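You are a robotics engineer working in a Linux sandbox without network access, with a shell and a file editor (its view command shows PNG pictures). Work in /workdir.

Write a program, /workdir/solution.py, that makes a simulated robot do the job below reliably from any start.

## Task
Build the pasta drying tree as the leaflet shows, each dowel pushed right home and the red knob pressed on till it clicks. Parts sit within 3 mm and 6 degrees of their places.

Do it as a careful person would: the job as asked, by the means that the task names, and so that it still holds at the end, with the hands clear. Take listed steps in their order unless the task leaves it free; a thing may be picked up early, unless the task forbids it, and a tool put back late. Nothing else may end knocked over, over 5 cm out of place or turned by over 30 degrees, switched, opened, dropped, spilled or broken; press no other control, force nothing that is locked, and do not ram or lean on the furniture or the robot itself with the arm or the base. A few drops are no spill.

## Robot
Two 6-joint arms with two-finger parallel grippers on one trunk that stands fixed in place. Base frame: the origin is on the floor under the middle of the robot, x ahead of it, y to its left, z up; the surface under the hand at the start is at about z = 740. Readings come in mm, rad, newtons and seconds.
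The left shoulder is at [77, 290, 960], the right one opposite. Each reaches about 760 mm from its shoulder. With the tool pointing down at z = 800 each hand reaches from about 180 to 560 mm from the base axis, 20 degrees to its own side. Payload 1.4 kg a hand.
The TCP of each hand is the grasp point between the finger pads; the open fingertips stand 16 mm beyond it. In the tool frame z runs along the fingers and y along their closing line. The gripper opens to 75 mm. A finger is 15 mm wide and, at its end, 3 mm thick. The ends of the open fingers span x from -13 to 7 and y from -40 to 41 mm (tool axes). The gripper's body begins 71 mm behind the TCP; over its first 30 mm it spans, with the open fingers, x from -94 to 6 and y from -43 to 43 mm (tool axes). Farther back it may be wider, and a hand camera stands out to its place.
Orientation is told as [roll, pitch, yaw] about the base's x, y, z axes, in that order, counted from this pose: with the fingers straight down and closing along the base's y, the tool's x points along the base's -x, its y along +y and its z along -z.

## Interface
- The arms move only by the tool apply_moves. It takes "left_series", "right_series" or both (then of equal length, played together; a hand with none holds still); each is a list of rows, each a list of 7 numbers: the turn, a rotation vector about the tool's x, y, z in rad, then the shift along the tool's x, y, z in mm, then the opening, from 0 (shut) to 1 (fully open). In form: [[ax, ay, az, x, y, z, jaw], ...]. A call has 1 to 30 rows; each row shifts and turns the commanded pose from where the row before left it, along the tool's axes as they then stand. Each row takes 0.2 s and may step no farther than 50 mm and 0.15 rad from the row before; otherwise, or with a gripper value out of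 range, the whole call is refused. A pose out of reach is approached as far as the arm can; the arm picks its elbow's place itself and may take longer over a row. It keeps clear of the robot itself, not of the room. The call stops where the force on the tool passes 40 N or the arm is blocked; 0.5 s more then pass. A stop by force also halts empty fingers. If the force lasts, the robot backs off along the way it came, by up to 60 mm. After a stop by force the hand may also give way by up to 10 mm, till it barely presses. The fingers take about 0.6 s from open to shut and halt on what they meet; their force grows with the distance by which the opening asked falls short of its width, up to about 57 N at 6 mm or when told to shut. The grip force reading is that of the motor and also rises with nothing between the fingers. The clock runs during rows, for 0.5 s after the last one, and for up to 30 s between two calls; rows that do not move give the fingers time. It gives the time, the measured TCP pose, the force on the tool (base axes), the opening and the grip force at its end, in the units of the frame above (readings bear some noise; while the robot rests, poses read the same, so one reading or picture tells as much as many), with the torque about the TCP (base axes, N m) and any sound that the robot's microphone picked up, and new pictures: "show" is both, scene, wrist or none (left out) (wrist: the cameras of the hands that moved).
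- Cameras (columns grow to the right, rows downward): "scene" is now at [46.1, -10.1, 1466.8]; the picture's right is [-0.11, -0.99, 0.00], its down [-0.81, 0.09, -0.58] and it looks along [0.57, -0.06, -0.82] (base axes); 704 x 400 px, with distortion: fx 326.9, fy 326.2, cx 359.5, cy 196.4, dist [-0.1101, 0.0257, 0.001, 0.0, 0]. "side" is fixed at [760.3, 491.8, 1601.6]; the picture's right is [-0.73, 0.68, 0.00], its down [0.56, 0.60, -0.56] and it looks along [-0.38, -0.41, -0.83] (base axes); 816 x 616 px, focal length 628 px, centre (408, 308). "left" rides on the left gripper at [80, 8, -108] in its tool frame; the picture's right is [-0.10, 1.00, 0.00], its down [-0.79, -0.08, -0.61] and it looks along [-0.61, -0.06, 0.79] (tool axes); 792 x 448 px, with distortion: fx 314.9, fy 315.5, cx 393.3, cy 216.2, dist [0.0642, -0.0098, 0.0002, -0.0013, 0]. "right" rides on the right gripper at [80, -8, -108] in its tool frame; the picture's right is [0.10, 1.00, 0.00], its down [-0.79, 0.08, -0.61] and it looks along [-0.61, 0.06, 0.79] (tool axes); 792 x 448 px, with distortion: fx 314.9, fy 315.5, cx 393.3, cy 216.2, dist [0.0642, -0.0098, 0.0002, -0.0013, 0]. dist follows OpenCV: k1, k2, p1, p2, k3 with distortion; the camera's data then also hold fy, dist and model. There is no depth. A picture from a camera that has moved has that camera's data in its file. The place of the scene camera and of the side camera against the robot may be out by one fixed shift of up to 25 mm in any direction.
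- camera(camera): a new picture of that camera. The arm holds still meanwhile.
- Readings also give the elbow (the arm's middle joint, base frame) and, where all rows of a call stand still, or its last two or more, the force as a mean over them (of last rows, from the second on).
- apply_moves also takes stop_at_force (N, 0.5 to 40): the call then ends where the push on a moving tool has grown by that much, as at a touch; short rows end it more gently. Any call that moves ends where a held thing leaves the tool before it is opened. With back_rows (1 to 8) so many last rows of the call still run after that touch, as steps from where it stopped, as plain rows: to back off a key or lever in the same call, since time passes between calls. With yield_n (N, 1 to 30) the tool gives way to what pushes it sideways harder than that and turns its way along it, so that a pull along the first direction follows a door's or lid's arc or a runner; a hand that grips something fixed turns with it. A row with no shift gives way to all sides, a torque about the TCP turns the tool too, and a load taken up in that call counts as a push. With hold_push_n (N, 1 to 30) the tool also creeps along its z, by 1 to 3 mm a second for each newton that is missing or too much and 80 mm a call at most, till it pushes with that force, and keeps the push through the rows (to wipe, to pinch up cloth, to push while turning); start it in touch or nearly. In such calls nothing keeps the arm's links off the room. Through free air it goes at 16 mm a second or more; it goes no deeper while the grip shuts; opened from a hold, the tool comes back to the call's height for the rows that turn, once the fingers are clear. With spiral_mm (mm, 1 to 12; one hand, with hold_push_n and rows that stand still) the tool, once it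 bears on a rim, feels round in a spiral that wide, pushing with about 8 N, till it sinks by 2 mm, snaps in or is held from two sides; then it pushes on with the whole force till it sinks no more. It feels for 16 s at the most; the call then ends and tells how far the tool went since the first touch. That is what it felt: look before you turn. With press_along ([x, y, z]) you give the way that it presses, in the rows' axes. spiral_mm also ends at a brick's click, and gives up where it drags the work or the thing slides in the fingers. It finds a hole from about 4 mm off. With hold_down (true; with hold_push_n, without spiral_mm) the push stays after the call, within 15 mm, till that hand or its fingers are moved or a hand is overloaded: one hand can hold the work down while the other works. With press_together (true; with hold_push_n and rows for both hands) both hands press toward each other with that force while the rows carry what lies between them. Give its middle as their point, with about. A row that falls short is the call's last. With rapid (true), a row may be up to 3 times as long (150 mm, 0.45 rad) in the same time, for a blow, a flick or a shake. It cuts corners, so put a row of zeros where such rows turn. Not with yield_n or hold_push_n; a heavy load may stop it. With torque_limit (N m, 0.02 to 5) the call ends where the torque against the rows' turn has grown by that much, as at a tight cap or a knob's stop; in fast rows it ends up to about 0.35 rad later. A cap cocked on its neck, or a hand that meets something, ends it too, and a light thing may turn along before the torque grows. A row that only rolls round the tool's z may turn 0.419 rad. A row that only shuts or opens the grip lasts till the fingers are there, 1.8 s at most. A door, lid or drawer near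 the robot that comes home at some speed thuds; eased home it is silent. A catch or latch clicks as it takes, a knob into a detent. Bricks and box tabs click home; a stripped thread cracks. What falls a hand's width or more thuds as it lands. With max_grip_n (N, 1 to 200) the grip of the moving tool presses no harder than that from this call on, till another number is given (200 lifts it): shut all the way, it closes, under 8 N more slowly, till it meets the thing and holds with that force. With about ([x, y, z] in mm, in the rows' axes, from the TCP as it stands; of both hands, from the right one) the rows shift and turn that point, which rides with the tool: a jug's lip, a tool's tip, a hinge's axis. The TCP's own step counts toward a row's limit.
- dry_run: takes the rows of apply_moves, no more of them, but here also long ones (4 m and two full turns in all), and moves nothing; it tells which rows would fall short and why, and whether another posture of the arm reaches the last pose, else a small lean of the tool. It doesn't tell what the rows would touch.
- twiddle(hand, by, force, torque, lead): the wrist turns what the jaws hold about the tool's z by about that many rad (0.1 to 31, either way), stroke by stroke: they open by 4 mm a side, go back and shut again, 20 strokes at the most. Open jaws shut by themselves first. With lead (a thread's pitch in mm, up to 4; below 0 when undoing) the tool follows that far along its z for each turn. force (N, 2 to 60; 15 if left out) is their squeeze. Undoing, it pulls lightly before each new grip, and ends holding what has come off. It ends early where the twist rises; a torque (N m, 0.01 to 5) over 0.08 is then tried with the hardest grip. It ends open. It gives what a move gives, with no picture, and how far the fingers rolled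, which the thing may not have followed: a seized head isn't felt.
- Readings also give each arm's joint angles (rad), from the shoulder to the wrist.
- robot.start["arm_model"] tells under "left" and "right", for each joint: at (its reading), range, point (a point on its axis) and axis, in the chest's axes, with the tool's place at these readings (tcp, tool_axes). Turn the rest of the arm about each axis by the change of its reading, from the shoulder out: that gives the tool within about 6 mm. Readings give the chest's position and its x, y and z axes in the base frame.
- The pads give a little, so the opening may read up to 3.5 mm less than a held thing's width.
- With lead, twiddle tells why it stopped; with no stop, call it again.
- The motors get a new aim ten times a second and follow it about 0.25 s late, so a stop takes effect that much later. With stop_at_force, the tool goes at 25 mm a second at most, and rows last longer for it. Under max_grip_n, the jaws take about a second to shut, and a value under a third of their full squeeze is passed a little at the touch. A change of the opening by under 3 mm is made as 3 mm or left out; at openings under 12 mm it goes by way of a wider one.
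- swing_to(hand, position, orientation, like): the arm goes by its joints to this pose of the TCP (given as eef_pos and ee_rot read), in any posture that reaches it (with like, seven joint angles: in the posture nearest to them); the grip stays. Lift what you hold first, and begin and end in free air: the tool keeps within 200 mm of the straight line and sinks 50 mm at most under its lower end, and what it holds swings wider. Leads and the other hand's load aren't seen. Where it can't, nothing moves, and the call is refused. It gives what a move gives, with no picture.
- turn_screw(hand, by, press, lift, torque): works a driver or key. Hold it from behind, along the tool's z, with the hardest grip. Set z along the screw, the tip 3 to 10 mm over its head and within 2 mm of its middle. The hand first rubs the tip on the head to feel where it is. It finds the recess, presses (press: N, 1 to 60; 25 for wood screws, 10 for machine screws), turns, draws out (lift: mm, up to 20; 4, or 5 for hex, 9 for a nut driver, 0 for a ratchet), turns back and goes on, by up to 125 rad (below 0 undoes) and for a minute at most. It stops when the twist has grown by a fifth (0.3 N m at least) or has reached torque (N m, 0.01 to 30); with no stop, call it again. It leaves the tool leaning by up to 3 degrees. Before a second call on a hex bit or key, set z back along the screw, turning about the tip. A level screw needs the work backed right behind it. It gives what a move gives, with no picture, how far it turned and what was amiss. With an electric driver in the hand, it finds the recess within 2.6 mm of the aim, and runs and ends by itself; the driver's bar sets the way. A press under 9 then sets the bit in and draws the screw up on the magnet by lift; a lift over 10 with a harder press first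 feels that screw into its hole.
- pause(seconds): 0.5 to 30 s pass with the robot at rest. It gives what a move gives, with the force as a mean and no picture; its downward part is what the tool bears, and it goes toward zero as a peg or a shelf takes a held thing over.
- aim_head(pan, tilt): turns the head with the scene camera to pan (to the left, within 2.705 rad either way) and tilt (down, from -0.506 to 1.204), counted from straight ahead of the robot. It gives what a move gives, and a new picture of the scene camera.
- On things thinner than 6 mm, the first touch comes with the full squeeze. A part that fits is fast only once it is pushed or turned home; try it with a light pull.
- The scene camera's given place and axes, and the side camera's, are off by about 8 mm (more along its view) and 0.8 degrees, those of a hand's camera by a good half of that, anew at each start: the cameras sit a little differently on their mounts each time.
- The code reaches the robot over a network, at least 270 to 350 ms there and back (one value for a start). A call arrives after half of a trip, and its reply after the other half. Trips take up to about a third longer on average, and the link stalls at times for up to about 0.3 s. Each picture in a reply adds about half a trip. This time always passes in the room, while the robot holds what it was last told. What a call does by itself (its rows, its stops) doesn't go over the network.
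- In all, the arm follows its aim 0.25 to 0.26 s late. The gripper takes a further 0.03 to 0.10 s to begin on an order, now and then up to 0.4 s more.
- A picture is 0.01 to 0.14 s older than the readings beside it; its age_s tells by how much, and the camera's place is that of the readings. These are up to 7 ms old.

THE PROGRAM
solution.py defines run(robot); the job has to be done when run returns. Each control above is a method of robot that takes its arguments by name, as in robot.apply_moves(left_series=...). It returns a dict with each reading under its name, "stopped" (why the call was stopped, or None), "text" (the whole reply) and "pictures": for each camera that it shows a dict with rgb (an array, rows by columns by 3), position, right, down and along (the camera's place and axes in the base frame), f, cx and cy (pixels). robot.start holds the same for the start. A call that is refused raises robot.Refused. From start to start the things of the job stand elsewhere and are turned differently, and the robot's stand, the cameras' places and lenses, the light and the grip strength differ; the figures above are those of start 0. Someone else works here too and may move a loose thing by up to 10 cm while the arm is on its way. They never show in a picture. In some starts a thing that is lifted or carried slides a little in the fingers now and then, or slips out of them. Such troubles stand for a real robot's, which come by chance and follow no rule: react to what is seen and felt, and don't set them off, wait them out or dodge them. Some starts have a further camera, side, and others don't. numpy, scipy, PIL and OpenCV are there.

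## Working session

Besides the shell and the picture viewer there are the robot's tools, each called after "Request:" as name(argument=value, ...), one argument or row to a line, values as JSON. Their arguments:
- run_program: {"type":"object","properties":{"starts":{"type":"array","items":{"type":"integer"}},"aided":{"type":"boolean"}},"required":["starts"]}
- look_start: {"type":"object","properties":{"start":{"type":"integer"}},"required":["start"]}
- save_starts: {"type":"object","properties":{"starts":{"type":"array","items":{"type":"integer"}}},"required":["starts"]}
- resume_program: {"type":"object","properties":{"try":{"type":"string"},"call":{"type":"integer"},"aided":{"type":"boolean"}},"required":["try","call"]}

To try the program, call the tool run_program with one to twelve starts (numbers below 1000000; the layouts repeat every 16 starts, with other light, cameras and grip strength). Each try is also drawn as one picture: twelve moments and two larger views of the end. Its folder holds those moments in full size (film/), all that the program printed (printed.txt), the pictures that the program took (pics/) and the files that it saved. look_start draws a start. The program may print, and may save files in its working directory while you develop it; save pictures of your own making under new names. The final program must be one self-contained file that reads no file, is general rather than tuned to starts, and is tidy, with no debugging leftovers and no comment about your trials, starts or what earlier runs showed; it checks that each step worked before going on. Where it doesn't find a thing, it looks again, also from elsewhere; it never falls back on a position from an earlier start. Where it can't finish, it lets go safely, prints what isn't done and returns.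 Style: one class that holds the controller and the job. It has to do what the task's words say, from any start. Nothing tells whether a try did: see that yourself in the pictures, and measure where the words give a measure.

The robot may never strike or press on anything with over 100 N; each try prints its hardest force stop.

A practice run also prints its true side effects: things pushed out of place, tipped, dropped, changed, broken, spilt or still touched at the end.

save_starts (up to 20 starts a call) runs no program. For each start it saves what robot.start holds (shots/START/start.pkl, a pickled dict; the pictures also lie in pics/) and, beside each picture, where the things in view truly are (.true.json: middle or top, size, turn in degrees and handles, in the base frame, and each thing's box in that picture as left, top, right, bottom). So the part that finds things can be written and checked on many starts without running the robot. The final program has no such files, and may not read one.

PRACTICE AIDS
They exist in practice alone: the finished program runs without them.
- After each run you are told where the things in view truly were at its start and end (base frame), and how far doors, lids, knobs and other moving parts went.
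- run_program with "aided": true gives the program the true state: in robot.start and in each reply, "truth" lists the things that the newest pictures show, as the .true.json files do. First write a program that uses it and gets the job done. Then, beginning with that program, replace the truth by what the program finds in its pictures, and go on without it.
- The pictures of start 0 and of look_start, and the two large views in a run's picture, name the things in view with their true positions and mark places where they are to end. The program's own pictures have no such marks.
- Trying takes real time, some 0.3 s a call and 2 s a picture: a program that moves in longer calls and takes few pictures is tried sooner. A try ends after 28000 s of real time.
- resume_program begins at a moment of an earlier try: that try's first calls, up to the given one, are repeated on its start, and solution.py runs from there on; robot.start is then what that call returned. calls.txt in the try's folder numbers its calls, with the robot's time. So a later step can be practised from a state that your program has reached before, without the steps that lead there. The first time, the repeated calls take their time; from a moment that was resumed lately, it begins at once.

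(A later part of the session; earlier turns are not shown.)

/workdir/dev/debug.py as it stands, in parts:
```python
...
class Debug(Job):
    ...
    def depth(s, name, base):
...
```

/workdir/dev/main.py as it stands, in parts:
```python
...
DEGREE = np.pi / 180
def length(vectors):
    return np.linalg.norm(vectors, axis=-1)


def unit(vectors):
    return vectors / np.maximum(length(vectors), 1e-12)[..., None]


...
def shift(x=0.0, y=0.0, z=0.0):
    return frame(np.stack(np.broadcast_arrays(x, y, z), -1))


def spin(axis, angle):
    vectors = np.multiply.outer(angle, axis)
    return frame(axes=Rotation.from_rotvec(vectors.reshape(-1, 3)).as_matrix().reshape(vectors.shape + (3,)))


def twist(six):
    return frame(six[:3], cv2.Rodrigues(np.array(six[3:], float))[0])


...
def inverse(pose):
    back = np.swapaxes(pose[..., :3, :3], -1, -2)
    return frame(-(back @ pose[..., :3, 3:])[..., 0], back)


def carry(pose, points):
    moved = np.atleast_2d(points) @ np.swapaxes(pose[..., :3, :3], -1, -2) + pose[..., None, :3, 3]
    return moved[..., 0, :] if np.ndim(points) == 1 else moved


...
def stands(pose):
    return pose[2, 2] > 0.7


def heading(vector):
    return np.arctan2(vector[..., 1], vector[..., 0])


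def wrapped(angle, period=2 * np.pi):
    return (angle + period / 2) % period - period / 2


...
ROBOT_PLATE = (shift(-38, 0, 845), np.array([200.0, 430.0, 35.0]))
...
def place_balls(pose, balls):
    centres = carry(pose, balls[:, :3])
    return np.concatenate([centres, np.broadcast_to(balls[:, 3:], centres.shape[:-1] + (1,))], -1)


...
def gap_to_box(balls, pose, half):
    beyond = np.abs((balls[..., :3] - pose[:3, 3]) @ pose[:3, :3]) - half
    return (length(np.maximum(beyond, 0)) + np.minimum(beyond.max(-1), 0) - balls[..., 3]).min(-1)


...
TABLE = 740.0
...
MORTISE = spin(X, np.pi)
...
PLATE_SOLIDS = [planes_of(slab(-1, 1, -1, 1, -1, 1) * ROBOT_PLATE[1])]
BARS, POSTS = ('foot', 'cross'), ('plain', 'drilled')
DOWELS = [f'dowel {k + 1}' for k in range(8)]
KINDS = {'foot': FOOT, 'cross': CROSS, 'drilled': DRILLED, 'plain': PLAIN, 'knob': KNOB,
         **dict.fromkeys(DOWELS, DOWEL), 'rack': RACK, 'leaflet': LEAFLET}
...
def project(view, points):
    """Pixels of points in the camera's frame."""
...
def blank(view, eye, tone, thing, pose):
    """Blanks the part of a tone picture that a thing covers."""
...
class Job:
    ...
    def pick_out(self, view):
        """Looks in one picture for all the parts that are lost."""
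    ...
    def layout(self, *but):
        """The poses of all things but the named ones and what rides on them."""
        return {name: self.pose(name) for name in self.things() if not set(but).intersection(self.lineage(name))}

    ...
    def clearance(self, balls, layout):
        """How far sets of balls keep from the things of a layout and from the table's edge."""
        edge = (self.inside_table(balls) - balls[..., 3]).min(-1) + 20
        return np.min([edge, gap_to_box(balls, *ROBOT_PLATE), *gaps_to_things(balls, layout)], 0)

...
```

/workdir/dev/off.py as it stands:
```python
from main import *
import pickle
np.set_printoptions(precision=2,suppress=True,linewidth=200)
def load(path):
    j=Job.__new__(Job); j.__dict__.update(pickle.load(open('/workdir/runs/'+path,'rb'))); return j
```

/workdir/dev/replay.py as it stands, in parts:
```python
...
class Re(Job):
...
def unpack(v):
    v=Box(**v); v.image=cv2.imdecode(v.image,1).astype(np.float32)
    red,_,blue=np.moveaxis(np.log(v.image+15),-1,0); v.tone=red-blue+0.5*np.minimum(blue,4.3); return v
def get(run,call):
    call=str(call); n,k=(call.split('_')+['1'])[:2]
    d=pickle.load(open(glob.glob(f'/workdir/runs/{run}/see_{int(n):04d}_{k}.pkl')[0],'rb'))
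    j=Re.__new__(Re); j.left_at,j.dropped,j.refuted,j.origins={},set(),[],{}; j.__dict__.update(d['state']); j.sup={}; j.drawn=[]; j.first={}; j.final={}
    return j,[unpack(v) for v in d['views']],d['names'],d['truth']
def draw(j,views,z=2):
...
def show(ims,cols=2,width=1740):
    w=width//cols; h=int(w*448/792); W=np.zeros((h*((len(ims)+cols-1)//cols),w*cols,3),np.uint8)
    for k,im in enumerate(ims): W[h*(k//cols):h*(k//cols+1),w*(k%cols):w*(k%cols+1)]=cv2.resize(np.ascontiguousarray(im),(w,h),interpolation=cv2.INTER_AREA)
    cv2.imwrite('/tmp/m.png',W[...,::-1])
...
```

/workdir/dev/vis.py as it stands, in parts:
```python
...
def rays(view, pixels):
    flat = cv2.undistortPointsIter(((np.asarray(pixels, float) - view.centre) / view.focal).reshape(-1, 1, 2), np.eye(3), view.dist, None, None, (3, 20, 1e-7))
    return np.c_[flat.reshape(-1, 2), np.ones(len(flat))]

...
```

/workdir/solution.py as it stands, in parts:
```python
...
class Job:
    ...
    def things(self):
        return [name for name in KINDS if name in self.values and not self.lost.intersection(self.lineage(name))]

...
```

View /tmp/m.png

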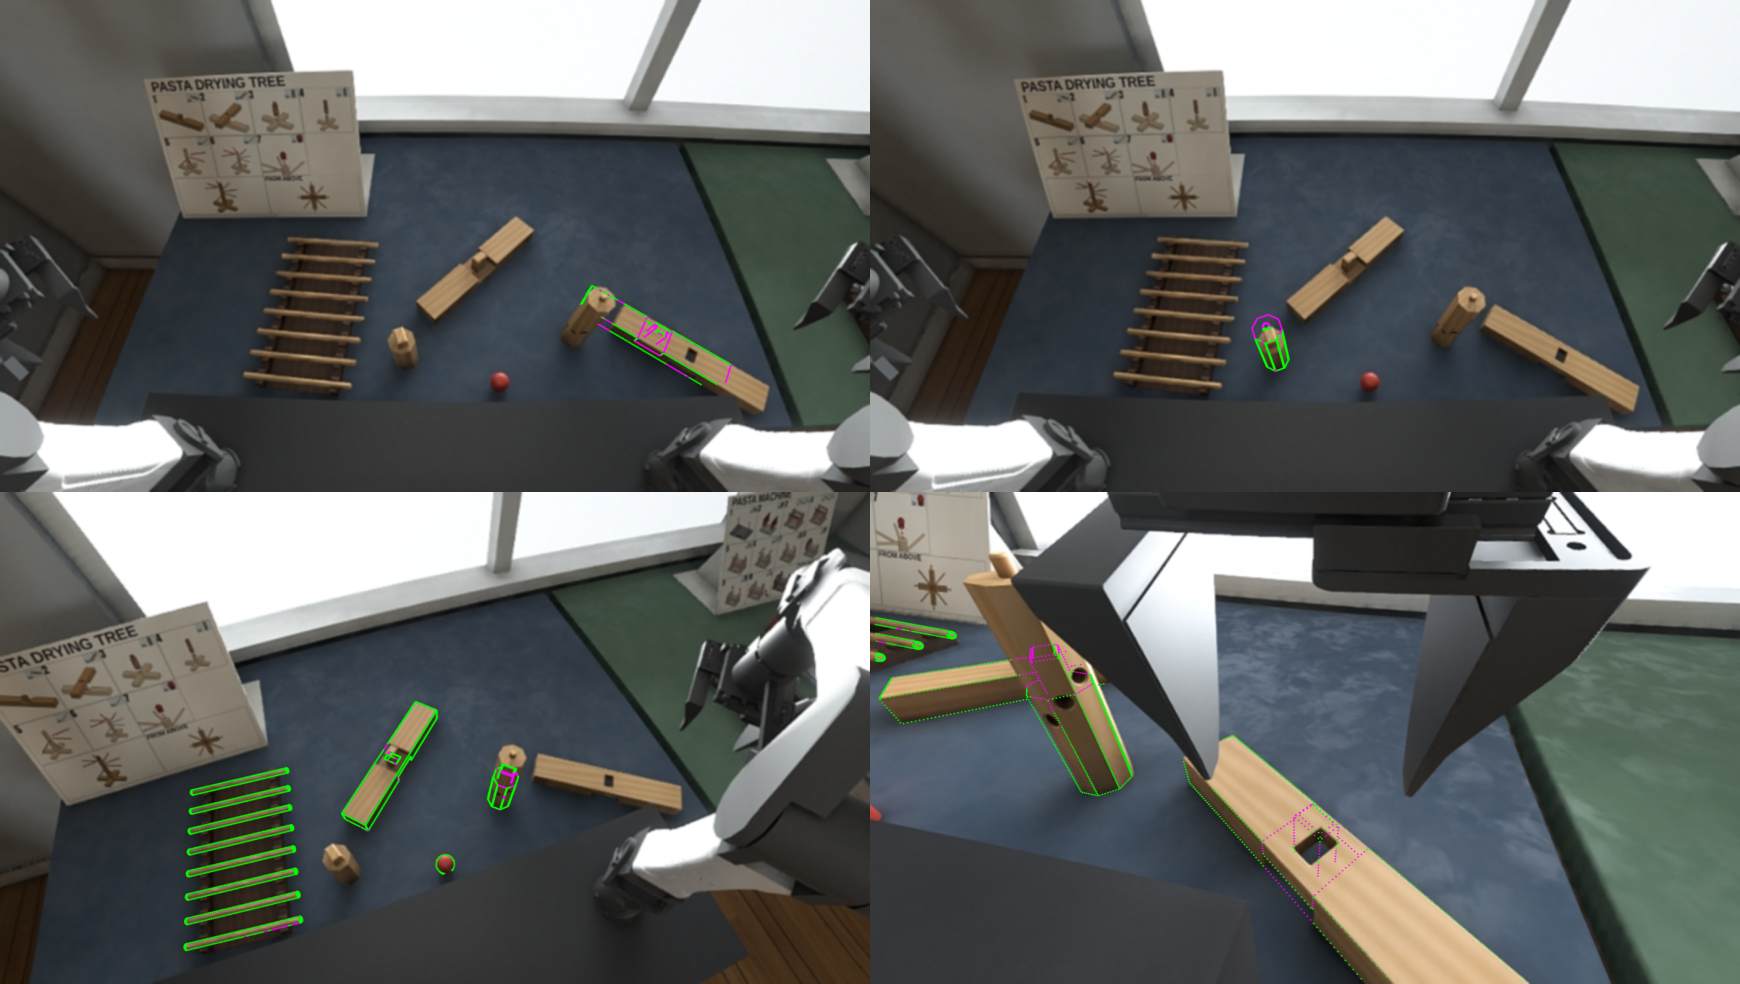

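```bash
cd /workdir/dev; cp solution_v8.py ../solution.py; cat droptest.py; cat lay.py | head -20; ls ../shots ../shots/2 ../shots/2/pics; ls ../runs/048_start50 | grep -v see_ ; ls ../runs/040_start0 | head -5; python3 - <<'E'
from replay import *
j,v,n,t=get('048_start50','10_1'); print(j.lost,n,j.things()); print(t[0]); print(t[1]);print(t[3])
print(v[0].image.shape, v[0].given)
im=v[0].image
for p in ((380,205),(350,245),(520,275),(465,265),(487,243),(325,285),(400,150),(405,310)): print(p,im[p[1],p[0]])
E
```

```text
"""droptest.py RUNGLOB : redoes the head's search for dropped parts on every saved survey picture"""
from replay import *
import os
TRUE = {'pegged foot bar': 'foot', 'cross bar': 'cross', 'plain post': 'plain', 'drilled post': 'drilled', 'top knob': 'knob'}
class T(Re):
    def search(s,view,tone,thing,way,fallen=False):
        p,sc=super().search(view,tone,thing,way,fallen)
        if VERB: print('     cand',carry(p[0],thing.middle).round(),p[0][:3,2].round(1),round(sc[0],2))
        return p,sc
VERB='-v' in sys.argv
def cases(pattern):
  done=set()
  for f in sorted(glob.glob(f'/workdir/runs/{pattern}/see_*_1.pkl')):
    d=pickle.load(open(f,'rb')); st=d['state']
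    lost=[n for n in ('cross','plain','drilled') if (n in st.get('dropped',()) or n in st['seats']) and n in st['lost'] and n not in st['placed']]
    if d['views'][0]['camera']!='scene' or not lost or not d['truth'] or 'foot' in st['lost']: continue
    t=[t for t in d['truth'] if TRUE.get(t['name'])==lost[0]]
    if not t or t[0]['centre'][2]<700: continue
    run=f.split('/')[-2]; key=(run,lost[0],str((np.array(t[0]['centre'])/8).round()))
    if key in done: continue
    done.add(key); yield run,int(f[-10:-6]),lost[0],t[0]
if __name__=='__main__':
  if not os.path.exists('/tmp/cases.pkl'): pickle.dump([c for p in ('040_*','041_*','042_*') for c in cases(p)],open('/tmp/cases.pkl','wb'))
  import fnmatch
  for run,call,n,t in pickle.load(open('/tmp/cases.pkl','rb')):
    if not any(fnmatch.fnmatch(f'{run}:{call}',a) for a in sys.argv[1:]): continue
    j,views,names,truth=get(run,call); j.__class__=T; j.refuted=[]; j.left_at={n:np.array(t['centre'])+(100,100,100)}
    v=views[0]; t0=time.time(); j.doubt(j.see([v]),j.loose()); j.pick_out(v)
    mine=carry(j.pose(n),KINDS[n].middle) if n not in j.lost else None
    tilt=np.degrees(np.arccos(np.clip(j.pose(n)[2,2],-1,1)))
    ok=mine is not None and length(mine-t['centre'])<40 and abs(tilt-t['tilt'])<22
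    print('OK ' if ok else 'BAD',f'{run}:{call}',n,None if mine is None else mine.round(),f'{tilt:.0f}',t['centre'],t['tilt'],f'sup {j.sup.get(n,-1):.2f} {time.time()-t0:.0f}s',flush=True)
import json,glob,numpy as np
def truth(s):
    T=[]
    for f in sorted(glob.glob(f'/workdir/shots/{s}/pics/*.true.json')):
        for t in json.load(open(f))['things']:
            if not any(u['name']==t['name'] and u['centre']==t['centre'] for u in T): T.append(t)
    return T
if __name__=='__main__':
    import cv2
    W=np.full((4*330,4*480,3),255,np.uint8)
    for s in range(16):
        im=np.full((330,480,3),255,np.uint8); k=0.36
        P=lambda x,y:(int(240-y*k),int(325-(x-50)*k))
        for y in (300,-300): cv2.circle(im,P(60,y),20,(0,0,0),1)
        cv2.circle(im,P(410,-30),int(145*k),(0,180,0),1)
        for t in truth(s):
            a=np.radians(t['yaw']); R=np.array([[np.cos(a),-np.sin(a)],[np.sin(a),np.cos(a)]]); h=np.array(t['size'][:2])/2
            c=[P(*(t['centre'][:2]+R@(h*q))) for q in ((1,1),(1,-1),(-1,-1),(-1,1))]
            cv2.polylines(im,[np.array(c)],True,(200,0,0),1)
            if t['name']!='dowel': cv2.putText(im,t['name'][:5],P(*t['centre'][:2]),0,0.4,(0,0,200),1)
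../shots:
0
1
10
11
12
13
14
15
2
20
29
3
36
4
45
5
6
7
8
9

../shots/2:
pics
start.pkl

../shots/2/pics:
000_left.json
000_left.png
000_left.true.json
000_right.json
000_right.png
000_right.true.json
000_scene.json
000_scene.png
000_scene.true.json
000_side.json
000_side.png
000_side.true.json
calls.txt
film
film.png
notes.txt
pics
printed.txt
solution.py
state_0000.pkl
state_0018.pkl
state_0024.pkl
state_0042.pkl
state_0059.pkl
state_0128.pkl
state_0146.pkl
state_0162.pkl
calls.txt
film.png
notes.txt
printed.txt
see_0010_1.pkl
{'plain', 'dowel 6', 'foot', 'dowel 2', 'cross', 'dowel 3', 'dowel 5', 'rack', 'dowel 8', 'dowel 4', 'drilled', 'dowel 7', 'knob', 'dowel 1'} None ['leaflet']
{'name': 'pegged foot bar', 'centre': [437.0, -69.0, 768.0], 'size': [280.0, 50.0, 56.0], 'yaw': -46.0, 'tilt': 0, 'foot_top_z': [740.0, 796.0]}
{'name': 'cross bar', 'centre': [250.0, -438.0, 755.0], 'size': [50.0, 280.0, 30.0], 'yaw': 145.0, 'tilt': 0, 'foot_top_z': [740.0, 770.0]}
{'name': 'drilled post', 'centre': [299.0, -237.0, 828.0], 'size': [40.0, 40.0, 177.0], 'yaw': 173.0, 'tilt': 0, 'foot_top_z': [740.0, 917.0]}
(400, 704, 3) [[  -0.     -0.84    0.54   42.8 ]
 [  -1.      0.     -0.     -0.1 ]
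 [  -0.     -0.54   -0.84 1462.9 ]
 [   0.      0.      0.      1.  ]]
(380, 205) [58. 67. 77.]
(350, 245) [166. 135.  96.]
(520, 275) [167. 138. 103.]
(465, 265) [68. 50. 30.]
(487, 243) [87. 62. 33.]
(325, 285) [106.  83.  58.]
(400, 150) [53. 64. 76.]
(405, 310) [145.  60.  52.]
```

```bash
cd /workdir/dev; mkdir -p data; cat > first.py <<'E'
"""first looks, real and synthetic: first.py collect | real | synth N0 N1"""
from replay import *
import os
TRUE = {'pegged foot bar': 'foot', 'cross bar': 'cross', 'plain post': 'plain', 'drilled post': 'drilled', 'top knob': 'knob'}
FIVE=('foot','cross','drilled','plain','knob')
def collect():
    D=pickle.load(open('data/first.pkl','rb')) if os.path.exists('data/first.pkl') else {}
    for r in sorted(glob.glob('/workdir/runs/*')):
        fs=sorted(glob.glob(r+'/see_00[01]?_1.pkl'))
        if fs and r.split('/')[-1] not in D:
            d=pickle.load(open(fs[0],'rb'))
            if d['truth'] and d['views'][0]['camera']=='scene' and 'foot' in d['state']['lost']: D[r.split('/')[-1]]=d
    pickle.dump(D,open('data/first.pkl','wb')); print(len(D))
def job(d):
    j=Re.__new__(Re); j.left_at,j.dropped,j.refuted,j.origins={},set(),[],{}; j.__dict__.update(pickle.loads(pickle.dumps(d['state']))); j.sup={}; j.first={}; j.final={}
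    return j,unpack(d['views'][0])
def true_poses(d):
    from lay import truth
    return {TRUE[t['name']]:shift(*t['centre'][:2],TABLE)@spin(Z,t['yaw']*DEGREE) for t in d['truth'] if t['name'] in TRUE}
def render(view,eye,poses,base,rng,ss=2):
    H,W=view.tone.shape
    u,v=np.meshgrid((np.arange(W*ss)+0.5)/ss-0.5,(np.arange(H*ss)+0.5)/ss-0.5)
    K=np.array([[view.focal[0],0,view.centre[0]],[0,view.focal[1],view.centre[1]],[0,0,1]])
    out=cv2.resize(base,None,fx=ss,fy=ss,interpolation=cv2.INTER_LINEAR); depth=np.full(u.shape,np.inf); shadow=np.zeros(u.shape,np.float32)
    light=unit(np.array([rng.uniform(0.2,1),rng.uniform(-0.7,0.7),1.0])); amb=rng.uniform(0.35,0.55)
    plate=np.zeros(u.shape,bool); paint=[]
    for name,pose in [*poses.items()]:
        thing=KINDS[name]; px=project(view,carry(inverse(eye)@pose,thing.fine.points))
        lo=np.clip(((px.min(0)-12)*ss).astype(int),0,None); hi=np.clip(((px.max(0)+12)*ss).astype(int),0,None); sl=np.s_[lo[1]:hi[1],lo[0]:hi[0]]
        if not u[sl].size: continue
        n=cv2.undistortPoints(np.stack([u[sl],v[sl]],-1).reshape(-1,1,2),K,view.dist)[:,0]; rays=np.c_[n,np.ones(len(n))]@eye[:3,:3].T
        def cast(solids,pose):
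            o=carry(inverse(pose),eye[:3,3]); r=rays@pose[:3,:3]; best=np.full(len(r),np.inf); nor=np.zeros((len(r),3))
            for P in solids:
                s=r@P[:,:3].T; t=-(P[:,:3]@o+P[:,3])/np.where(np.abs(s)<1e-9,1e-9,s)
                tin=np.where(s<0,t,-np.inf); hit=(tin.max(1)<np.where(s>=0,t,np.inf).min(1))&(tin.max(1)<best)
                best[hit]=tin.max(1)[hit]; nor[hit]=P[tin.argmax(1)[hit],:3]
            return best,nor,o+r*np.where(np.isfinite(best),best,0)[:,None]
        t,nor,p=cast(thing.fine.solids,pose); tp=cast(PLATE_SOLIDS,ROBOT_PLATE[0])[0]
        g=eye[:3,3]+rays*((TABLE-eye[2,3])/rays[:,2])[:,None]
        dist=gap_to_box(np.c_[g,np.zeros(len(g))][:,None],pose@thing.boxes[0][0],thing.boxes[0][1])
        shadow[sl]=np.maximum(shadow[sl],(0.3*np.exp(-np.maximum(dist,0)/12)*~np.isfinite(tp)).reshape(u[sl].shape))
        nw=nor@pose[:3,:3].T; pw=carry(pose,p)
        shade=(amb+(1-amb)*np.clip(nw@light,0,None)/light[2])*np.where(np.abs(nw[:,2])<0.5,0.7+0.3*np.clip((pw[:,2]-TABLE)/60,0,1),1)
        across=p[:,1 if name=='foot' else 0]+p[:,2]*(name in BARS)+p[:,1]*(name in POSTS)
        shade*=1+0.05*np.sin(across*0.6+rng.uniform(0,6))
        if name=='cross': shade*=np.where((np.abs(p[:,0])<12.4)&(np.abs(p[:,1])<8.4),0.5,1)
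        if name in POSTS:
            for pit in thing.pits:
                q=carry(inverse(pit),p); shade*=np.where((length(q[:,:2])<(5.5 if pit is not MORTISE else 10))&(np.abs(q[:,2])<1),0.25,1)
        col=view.wood*np.array([0.95,0.42,0.5]) if name=='knob' else view.wood
        rgb=col*shade[:,None]**np.array([1,1.12,1.35])
        hit=((t<tp)&(t<depth[sl].ravel())).reshape(u[sl].shape); depth[sl][hit]=t.reshape(hit.shape)[hit]; paint.append((sl,hit,rgb.reshape(*hit.shape,3)[hit]))
    out*=1-shadow[...,None]
    for sl,hit,rgb in paint: out[sl][hit]=rgb
    im=cv2.resize(out,(W,H),interpolation=cv2.INTER_AREA); m=cv2.resize(np.isfinite(depth).astype(np.float32),(W,H),interpolation=cv2.INTER_AREA)
    soft=cv2.GaussianBlur(im+rng.normal(0,2.5,im.shape).astype(np.float32),(0,0),rng.uniform(0.8,1.2)); m=cv2.dilate((m>0).astype(np.uint8),np.ones((7,7)))[...,None]
    return np.clip(np.where(m,soft,im),0,255)
def cleared(j,view,T):
    eye=j.pose('scene'); tone=np.zeros(view.tone.shape)
    for n,P in T.items(): blank(view,eye,tone,KINDS[n],P)
    near=cv2.dilate(np.isnan(tone).astype(np.uint8),np.ones((21,21))); r,g,b=np.moveaxis(np.log(view.image+5),-1,0)
    warm=(r-b>0.2)&(near>0); top=warm&(r-g<0.4); view.wood=np.percentile(view.image[top],70,axis=0)
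    mask=cv2.dilate(warm.astype(np.uint8),np.ones((9,9)))
    return cv2.inpaint(np.clip(view.image,0,255).astype(np.uint8),mask,6,cv2.INPAINT_TELEA).astype(np.float32)
def scatter(j,d,rng,gap=14):
    lay={}; R=[t for t in d['truth'] if t['name']=='dowel']; c=np.mean([t['centre'] for t in R],0)
    fixed=shift(*c[:2],TABLE)@spin(Z,R[0]['yaw']*DEGREE); x0=max(200,c[0]-170)
    for n in FIVE:
        for _ in range(2000):
            P=shift(rng.uniform(x0,x0+380),rng.uniform(-480,260),TABLE)@spin(Z,rng.uniform(0,7))
            if lay and rng.random()<0.5: P[:2,3]=lay[rng.choice(list(lay))][:2,3]+rng.normal(0,110,2)
            b=place_balls(P,KINDS[n].balls)
            if j.clearance(b,{**lay,**j.layout()})>gap and gap_to_box(b,fixed,np.array([100,160,60]))>gap and (b[:,0]-b[:,3]).min()>x0-25 and np.abs(b[:,1]+80).max()<470 and b[:,0].max()<x0+520: break
        lay[n]=P
    return lay
def verdict(j,T):
    bad=[]
    for n,P in T.items():
        if n in j.lost: bad.append(n+' lost'); continue
        e=length((carry(j.pose(n),KINDS[n].middle)-carry(P,KINDS[n].middle))[:2])
        if e>38 or not stands(j.pose(n))==stands(P) or n in BARS and abs(wrapped(heading(j.pose(n)[:3,0])-heading(P[:3,0]),np.pi))>0.15: bad.append(f'{n} off {e:.0f}')
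    return bad+[n+' lost' for n in DOWELS if n in j.lost][:1]
def synth(k,D):
    rng=np.random.default_rng(k); key=sorted(D)[k%len(D)]; d=D[key]; j,view=job(d); base=cleared(j,view,true_poses(d)); T=scatter(j,d,rng)
    view.image=render(view,j.pose('scene')@twist(rng.normal(0,1,6)*(3,3,5,.005,.005,.005)),T,base,rng).astype(np.float32)
    red,_,blue=np.moveaxis(np.log(view.image+15),-1,0); view.tone=red-blue+0.5*np.minimum(blue,4.3)
    return key,j,view,T
def trial(label,j,view,T):
    t=time.time(); j.pick_out(view); bad=verdict(j,T)
    print('BAD' if bad else 'ok ',label,' '.join(f'{n}={100*j.sup.get(n,-1):.0f}' for n in FIVE),f'{time.time()-t:.0f}s',*bad,flush=True)
if __name__=='__main__':
    if sys.argv[1]=='collect': collect(); sys.exit()
    D=pickle.load(open('data/first.pkl','rb'))
    if sys.argv[1]=='real':
        for key,d in list(D.items())[int(sys.argv[2])::2]: trial(key,*job(d),true_poses(d))
    if sys.argv[1]=='synth':
        for k in range(*map(int,sys.argv[2:5])):
            key,j,view,T=synth(k,D); trial(f'{k} {key}',j,view,T)
    if sys.argv[1]=='show':
        ims=[]
        for k in sys.argv[2:]:
            key,j,view,T=(k,*job(D[k]),true_poses(D[k])) if k in D else synth(int(k),D)
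            trial(k,j,view,T); j.final={n:x for n,x in j.final.items() if n in FIVE}; ims.append(draw(j,[view],3)[0][330:1110,500:1900])
        show(ims,2 if len(ims)>1 else 1)
E
export OMP_NUM_THREADS=1 OPENBLAS_NUM_THREADS=1; python3 first.py collect; ls -la data; python3 first.py show 0 1 2 3
```

```text
40
total 14036
drwxr-xr-x  2 agent agent     4096 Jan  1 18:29 .
drwxr-xr-x 16 agent agent     4096 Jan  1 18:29 ..
-rw-r--r--  1 agent agent 14362930 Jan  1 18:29 first.pkl
BAD 0 foot=83 cross=75 drilled=41 plain=71 knob=100 9s drilled lost plain off 458 dowel 7 lost
ok  1 foot=87 cross=58 drilled=63 plain=77 knob=84 7s
ok  2 foot=89 cross=99 drilled=65 plain=86 knob=99 8s
BAD 3 foot=89 cross=86 drilled=83 plain=82 knob=-100 7s knob lost
```

View /tmp/m.png

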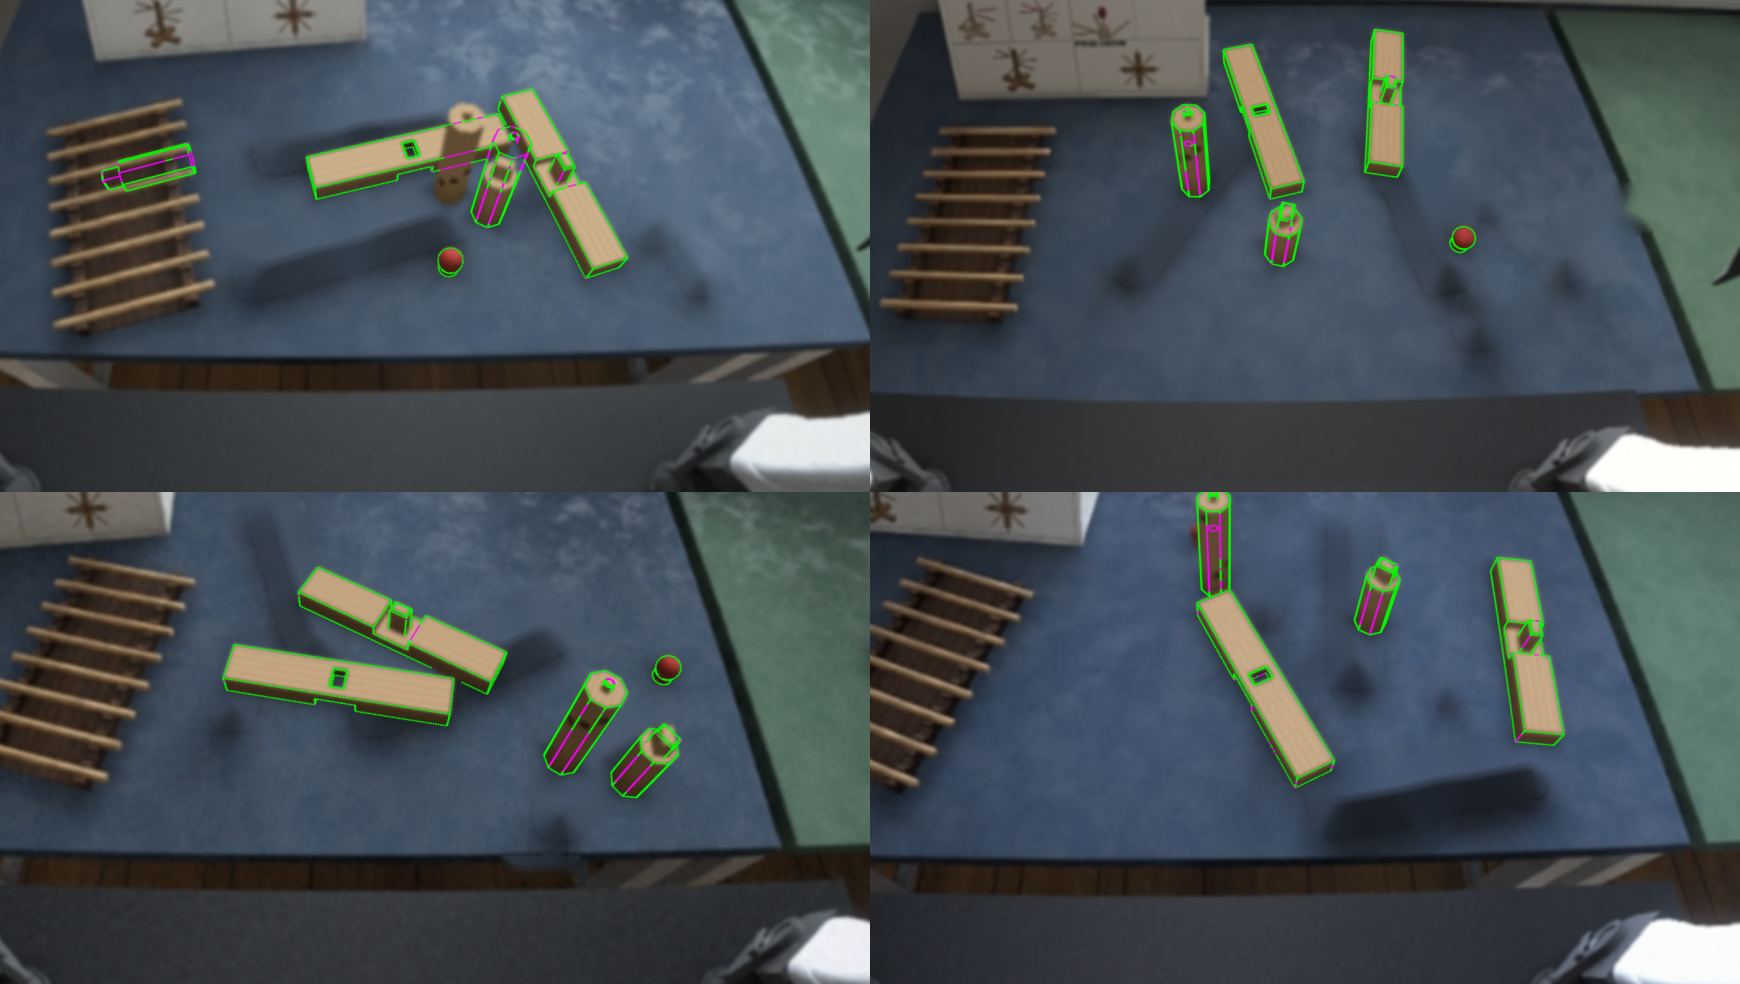

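```bash
cd /workdir/dev; export OMP_NUM_THREADS=1 OPENBLAS_NUM_THREADS=1; (python3 first.py real 0 > /tmp/r0.txt; python3 first.py synth 0 60 2 > /tmp/s0.txt) & (python3 first.py real 1 > /tmp/r1.txt;  python3 first.py synth 1 60 2 > /tmp/s1.txt) ; wait; cat /tmp/r?.txt | sort -k2 | cut -c1-130; cat /tmp/s?.txt | grep -c ok;  cat /tmp/s?.txt | grep BAD
```

```text
ok  040_start0 foot=99 cross=97 drilled=76 plain=91 knob=95 8s
ok  040_start1 foot=89 cross=85 drilled=89 plain=90 knob=88 6s
ok  040_start10 foot=100 cross=86 drilled=98 plain=90 knob=94 7s
ok  040_start11 foot=100 cross=92 drilled=87 plain=87 knob=95 8s
ok  040_start12 foot=97 cross=99 drilled=94 plain=90 knob=100 6s
ok  040_start13 foot=100 cross=96 drilled=63 plain=100 knob=100 5s
ok  040_start2 foot=84 cross=81 drilled=88 plain=97 knob=100 6s
ok  040_start5 foot=93 cross=89 drilled=93 plain=96 knob=95 6s
ok  040_start6 foot=90 cross=97 drilled=88 plain=98 knob=82 9s
ok  040_start7 foot=98 cross=100 drilled=100 plain=93 knob=95 6s
ok  040_start8 foot=97 cross=91 drilled=86 plain=85 knob=91 6s
ok  041_start0 foot=97 cross=98 drilled=78 plain=88 knob=95 7s
ok  041_start1 foot=86 cross=86 drilled=89 plain=92 knob=98 6s
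ok  041_start10 foot=100 cross=87 drilled=98 plain=90 knob=94 7s
ok  041_start11 foot=98 cross=90 drilled=85 plain=87 knob=91 8s
ok  041_start12 foot=97 cross=100 drilled=98 plain=93 knob=100 6s
ok  041_start13 foot=96 cross=92 drilled=67 plain=97 knob=100 6s
ok  041_start2 foot=81 cross=82 drilled=87 plain=97 knob=100 6s
ok  041_start4 foot=100 cross=70 drilled=69 plain=95 knob=95 7s
ok  041_start5 foot=93 cross=90 drilled=96 plain=92 knob=100 6s
ok  041_start7 foot=99 cross=100 drilled=95 plain=89 knob=98 6s
ok  041_start8 foot=90 cross=96 drilled=84 plain=87 knob=88 7s
ok  042_start0 foot=99 cross=100 drilled=78 plain=89 knob=90 8s
ok  042_start1 foot=88 cross=86 drilled=89 plain=89 knob=92 6s
ok  042_start10 foot=94 cross=86 drilled=98 plain=88 knob=97 8s
ok  042_start11 foot=100 cross=92 drilled=86 plain=94 knob=95 7s
ok  042_start13 foot=100 cross=91 drilled=66 plain=96 knob=100 5s
ok  042_start2 foot=79 cross=81 drilled=87 plain=97 knob=100 6s
ok  042_start3 foot=100 cross=44 drilled=84 plain=88 knob=100 8s
ok  042_start4 foot=99 cross=72 drilled=64 plain=91 knob=90 7s
ok  042_start5 foot=96 cross=86 drilled=95 plain=98 knob=95 5s
ok  042_start6 foot=94 cross=98 drilled=88 plain=98 knob=91 8s
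ok  042_start7 foot=100 cross=100 drilled=95 plain=95 knob=95 5s
ok  042_start8 foot=90 cross=96 drilled=84 plain=88 knob=88 6s
ok  048_start51 foot=94 cross=66 drilled=82 plain=92 knob=100 7s
ok  048_start58 foot=100 cross=89 drilled=96 plain=89 knob=100 7s
BAD 040_start111 foot=100 cross=96 drilled=60 plain=91 knob=-100 6s knob lost
BAD 041_start3 foot=93 cross=42 drilled=86 plain=91 knob=100 8s cross lost
BAD 048_start50 foot=30 cross=90 drilled=15 plain=67 knob=100 5s foot lost cross off 403 plain off 305 drilled lost
BAD 048_start82 foot=31 cross=88 drilled=8 plain=69 knob=100 5s foot lost cross off 411 plain off 320 drilled lost
42
BAD 0 040_start0 foot=83 cross=75 drilled=41 plain=71 knob=100 7s drilled lost plain off 458 dowel 7 lost
BAD 10 040_start7 foot=46 cross=68 drilled=89 plain=82 knob=100 5s foot off 362 cross off 357
BAD 18 041_start2 foot=92 cross=88 drilled=63 plain=87 knob=100 5s dowel 4 lost
BAD 22 041_start7 foot=90 cross=98 drilled=86 plain=86 knob=96 5s dowel 2 lost
BAD 24 042_start0 foot=88 cross=97 drilled=81 plain=71 knob=99 8s plain off 605 dowel 7 lost
BAD 34 042_start7 foot=73 cross=49 drilled=91 plain=92 knob=100 5s dowel 7 lost
BAD 36 048_start50 foot=76 cross=42 drilled=64 plain=80 knob=95 5s dowel 2 lost
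BAD 56 041_start12 foot=94 cross=87 drilled=80 plain=89 knob=82 5s dowel 3 lost
BAD 58 041_start2 foot=90 cross=88 drilled=84 plain=89 knob=100 5s dowel 4 lost
BAD 3 040_start11 foot=89 cross=86 drilled=83 plain=82 knob=-100 6s knob lost
BAD 5 040_start12 foot=89 cross=96 drilled=62 plain=84 knob=100 5s dowel 2 lost
BAD 7 040_start2 foot=82 cross=90 drilled=65 plain=87 knob=100 5s drilled off 474 dowel 7 lost
BAD 27 042_start11 foot=78 cross=81 drilled=18 plain=84 knob=95 8s foot off 127 cross off 138 drilled lost plain off 300 dowel 7 lost
BAD 29 042_start2 foot=66 cross=92 drilled=89 plain=92 knob=88 5s dowel 3 lost
BAD 37 048_start51 foot=79 cross=83 drilled=8 plain=22 knob=100 7s foot off 205 cross off 194 drilled lost plain lost
BAD 45 040_start12 foot=83 cross=85 drilled=43 plain=76 knob=100 5s drilled off 579 plain off 584 dowel 2 lost
BAD 49 040_start6 foot=97 cross=94 drilled=80 plain=83 knob=-100 8s knob lost
BAD 51 040_start8 foot=91 cross=68 drilled=69 plain=87 knob=-100 5s knob lost
```

```bash
cd /workdir/dev; export OMP_NUM_THREADS=1; sed -i 's/j.final={n:x for n,x in j.final.items() if n in FIVE}; ims.append(draw(j,\[view\],3)\[0\]\[330:1110,500:1900\])/j.final={n:x for n,x in j.final.items() if n not in j.lost}; ims.append(draw(j,[view],3)[0][330:1110,420:1820])/' first.py; python3 first.py show 18 22 34 24 27 37 45 10
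```

```text
BAD 18 foot=92 cross=88 drilled=63 plain=87 knob=100 4s dowel 4 lost
BAD 22 foot=90 cross=98 drilled=86 plain=86 knob=96 5s dowel 2 lost
BAD 34 foot=73 cross=49 drilled=91 plain=92 knob=100 5s dowel 7 lost
BAD 24 foot=88 cross=97 drilled=81 plain=71 knob=99 7s plain off 605 dowel 7 lost
BAD 27 foot=78 cross=81 drilled=18 plain=84 knob=95 9s foot off 127 cross off 138 drilled lost plain off 300 dowel 7 lost
BAD 37 foot=79 cross=83 drilled=8 plain=22 knob=100 9s foot off 205 cross off 194 drilled lost plain lost
BAD 45 foot=83 cross=85 drilled=43 plain=76 knob=100 6s drilled off 579 plain off 584 dowel 2 lost
BAD 10 foot=46 cross=68 drilled=89 plain=82 knob=100 6s foot off 362 cross off 357
```

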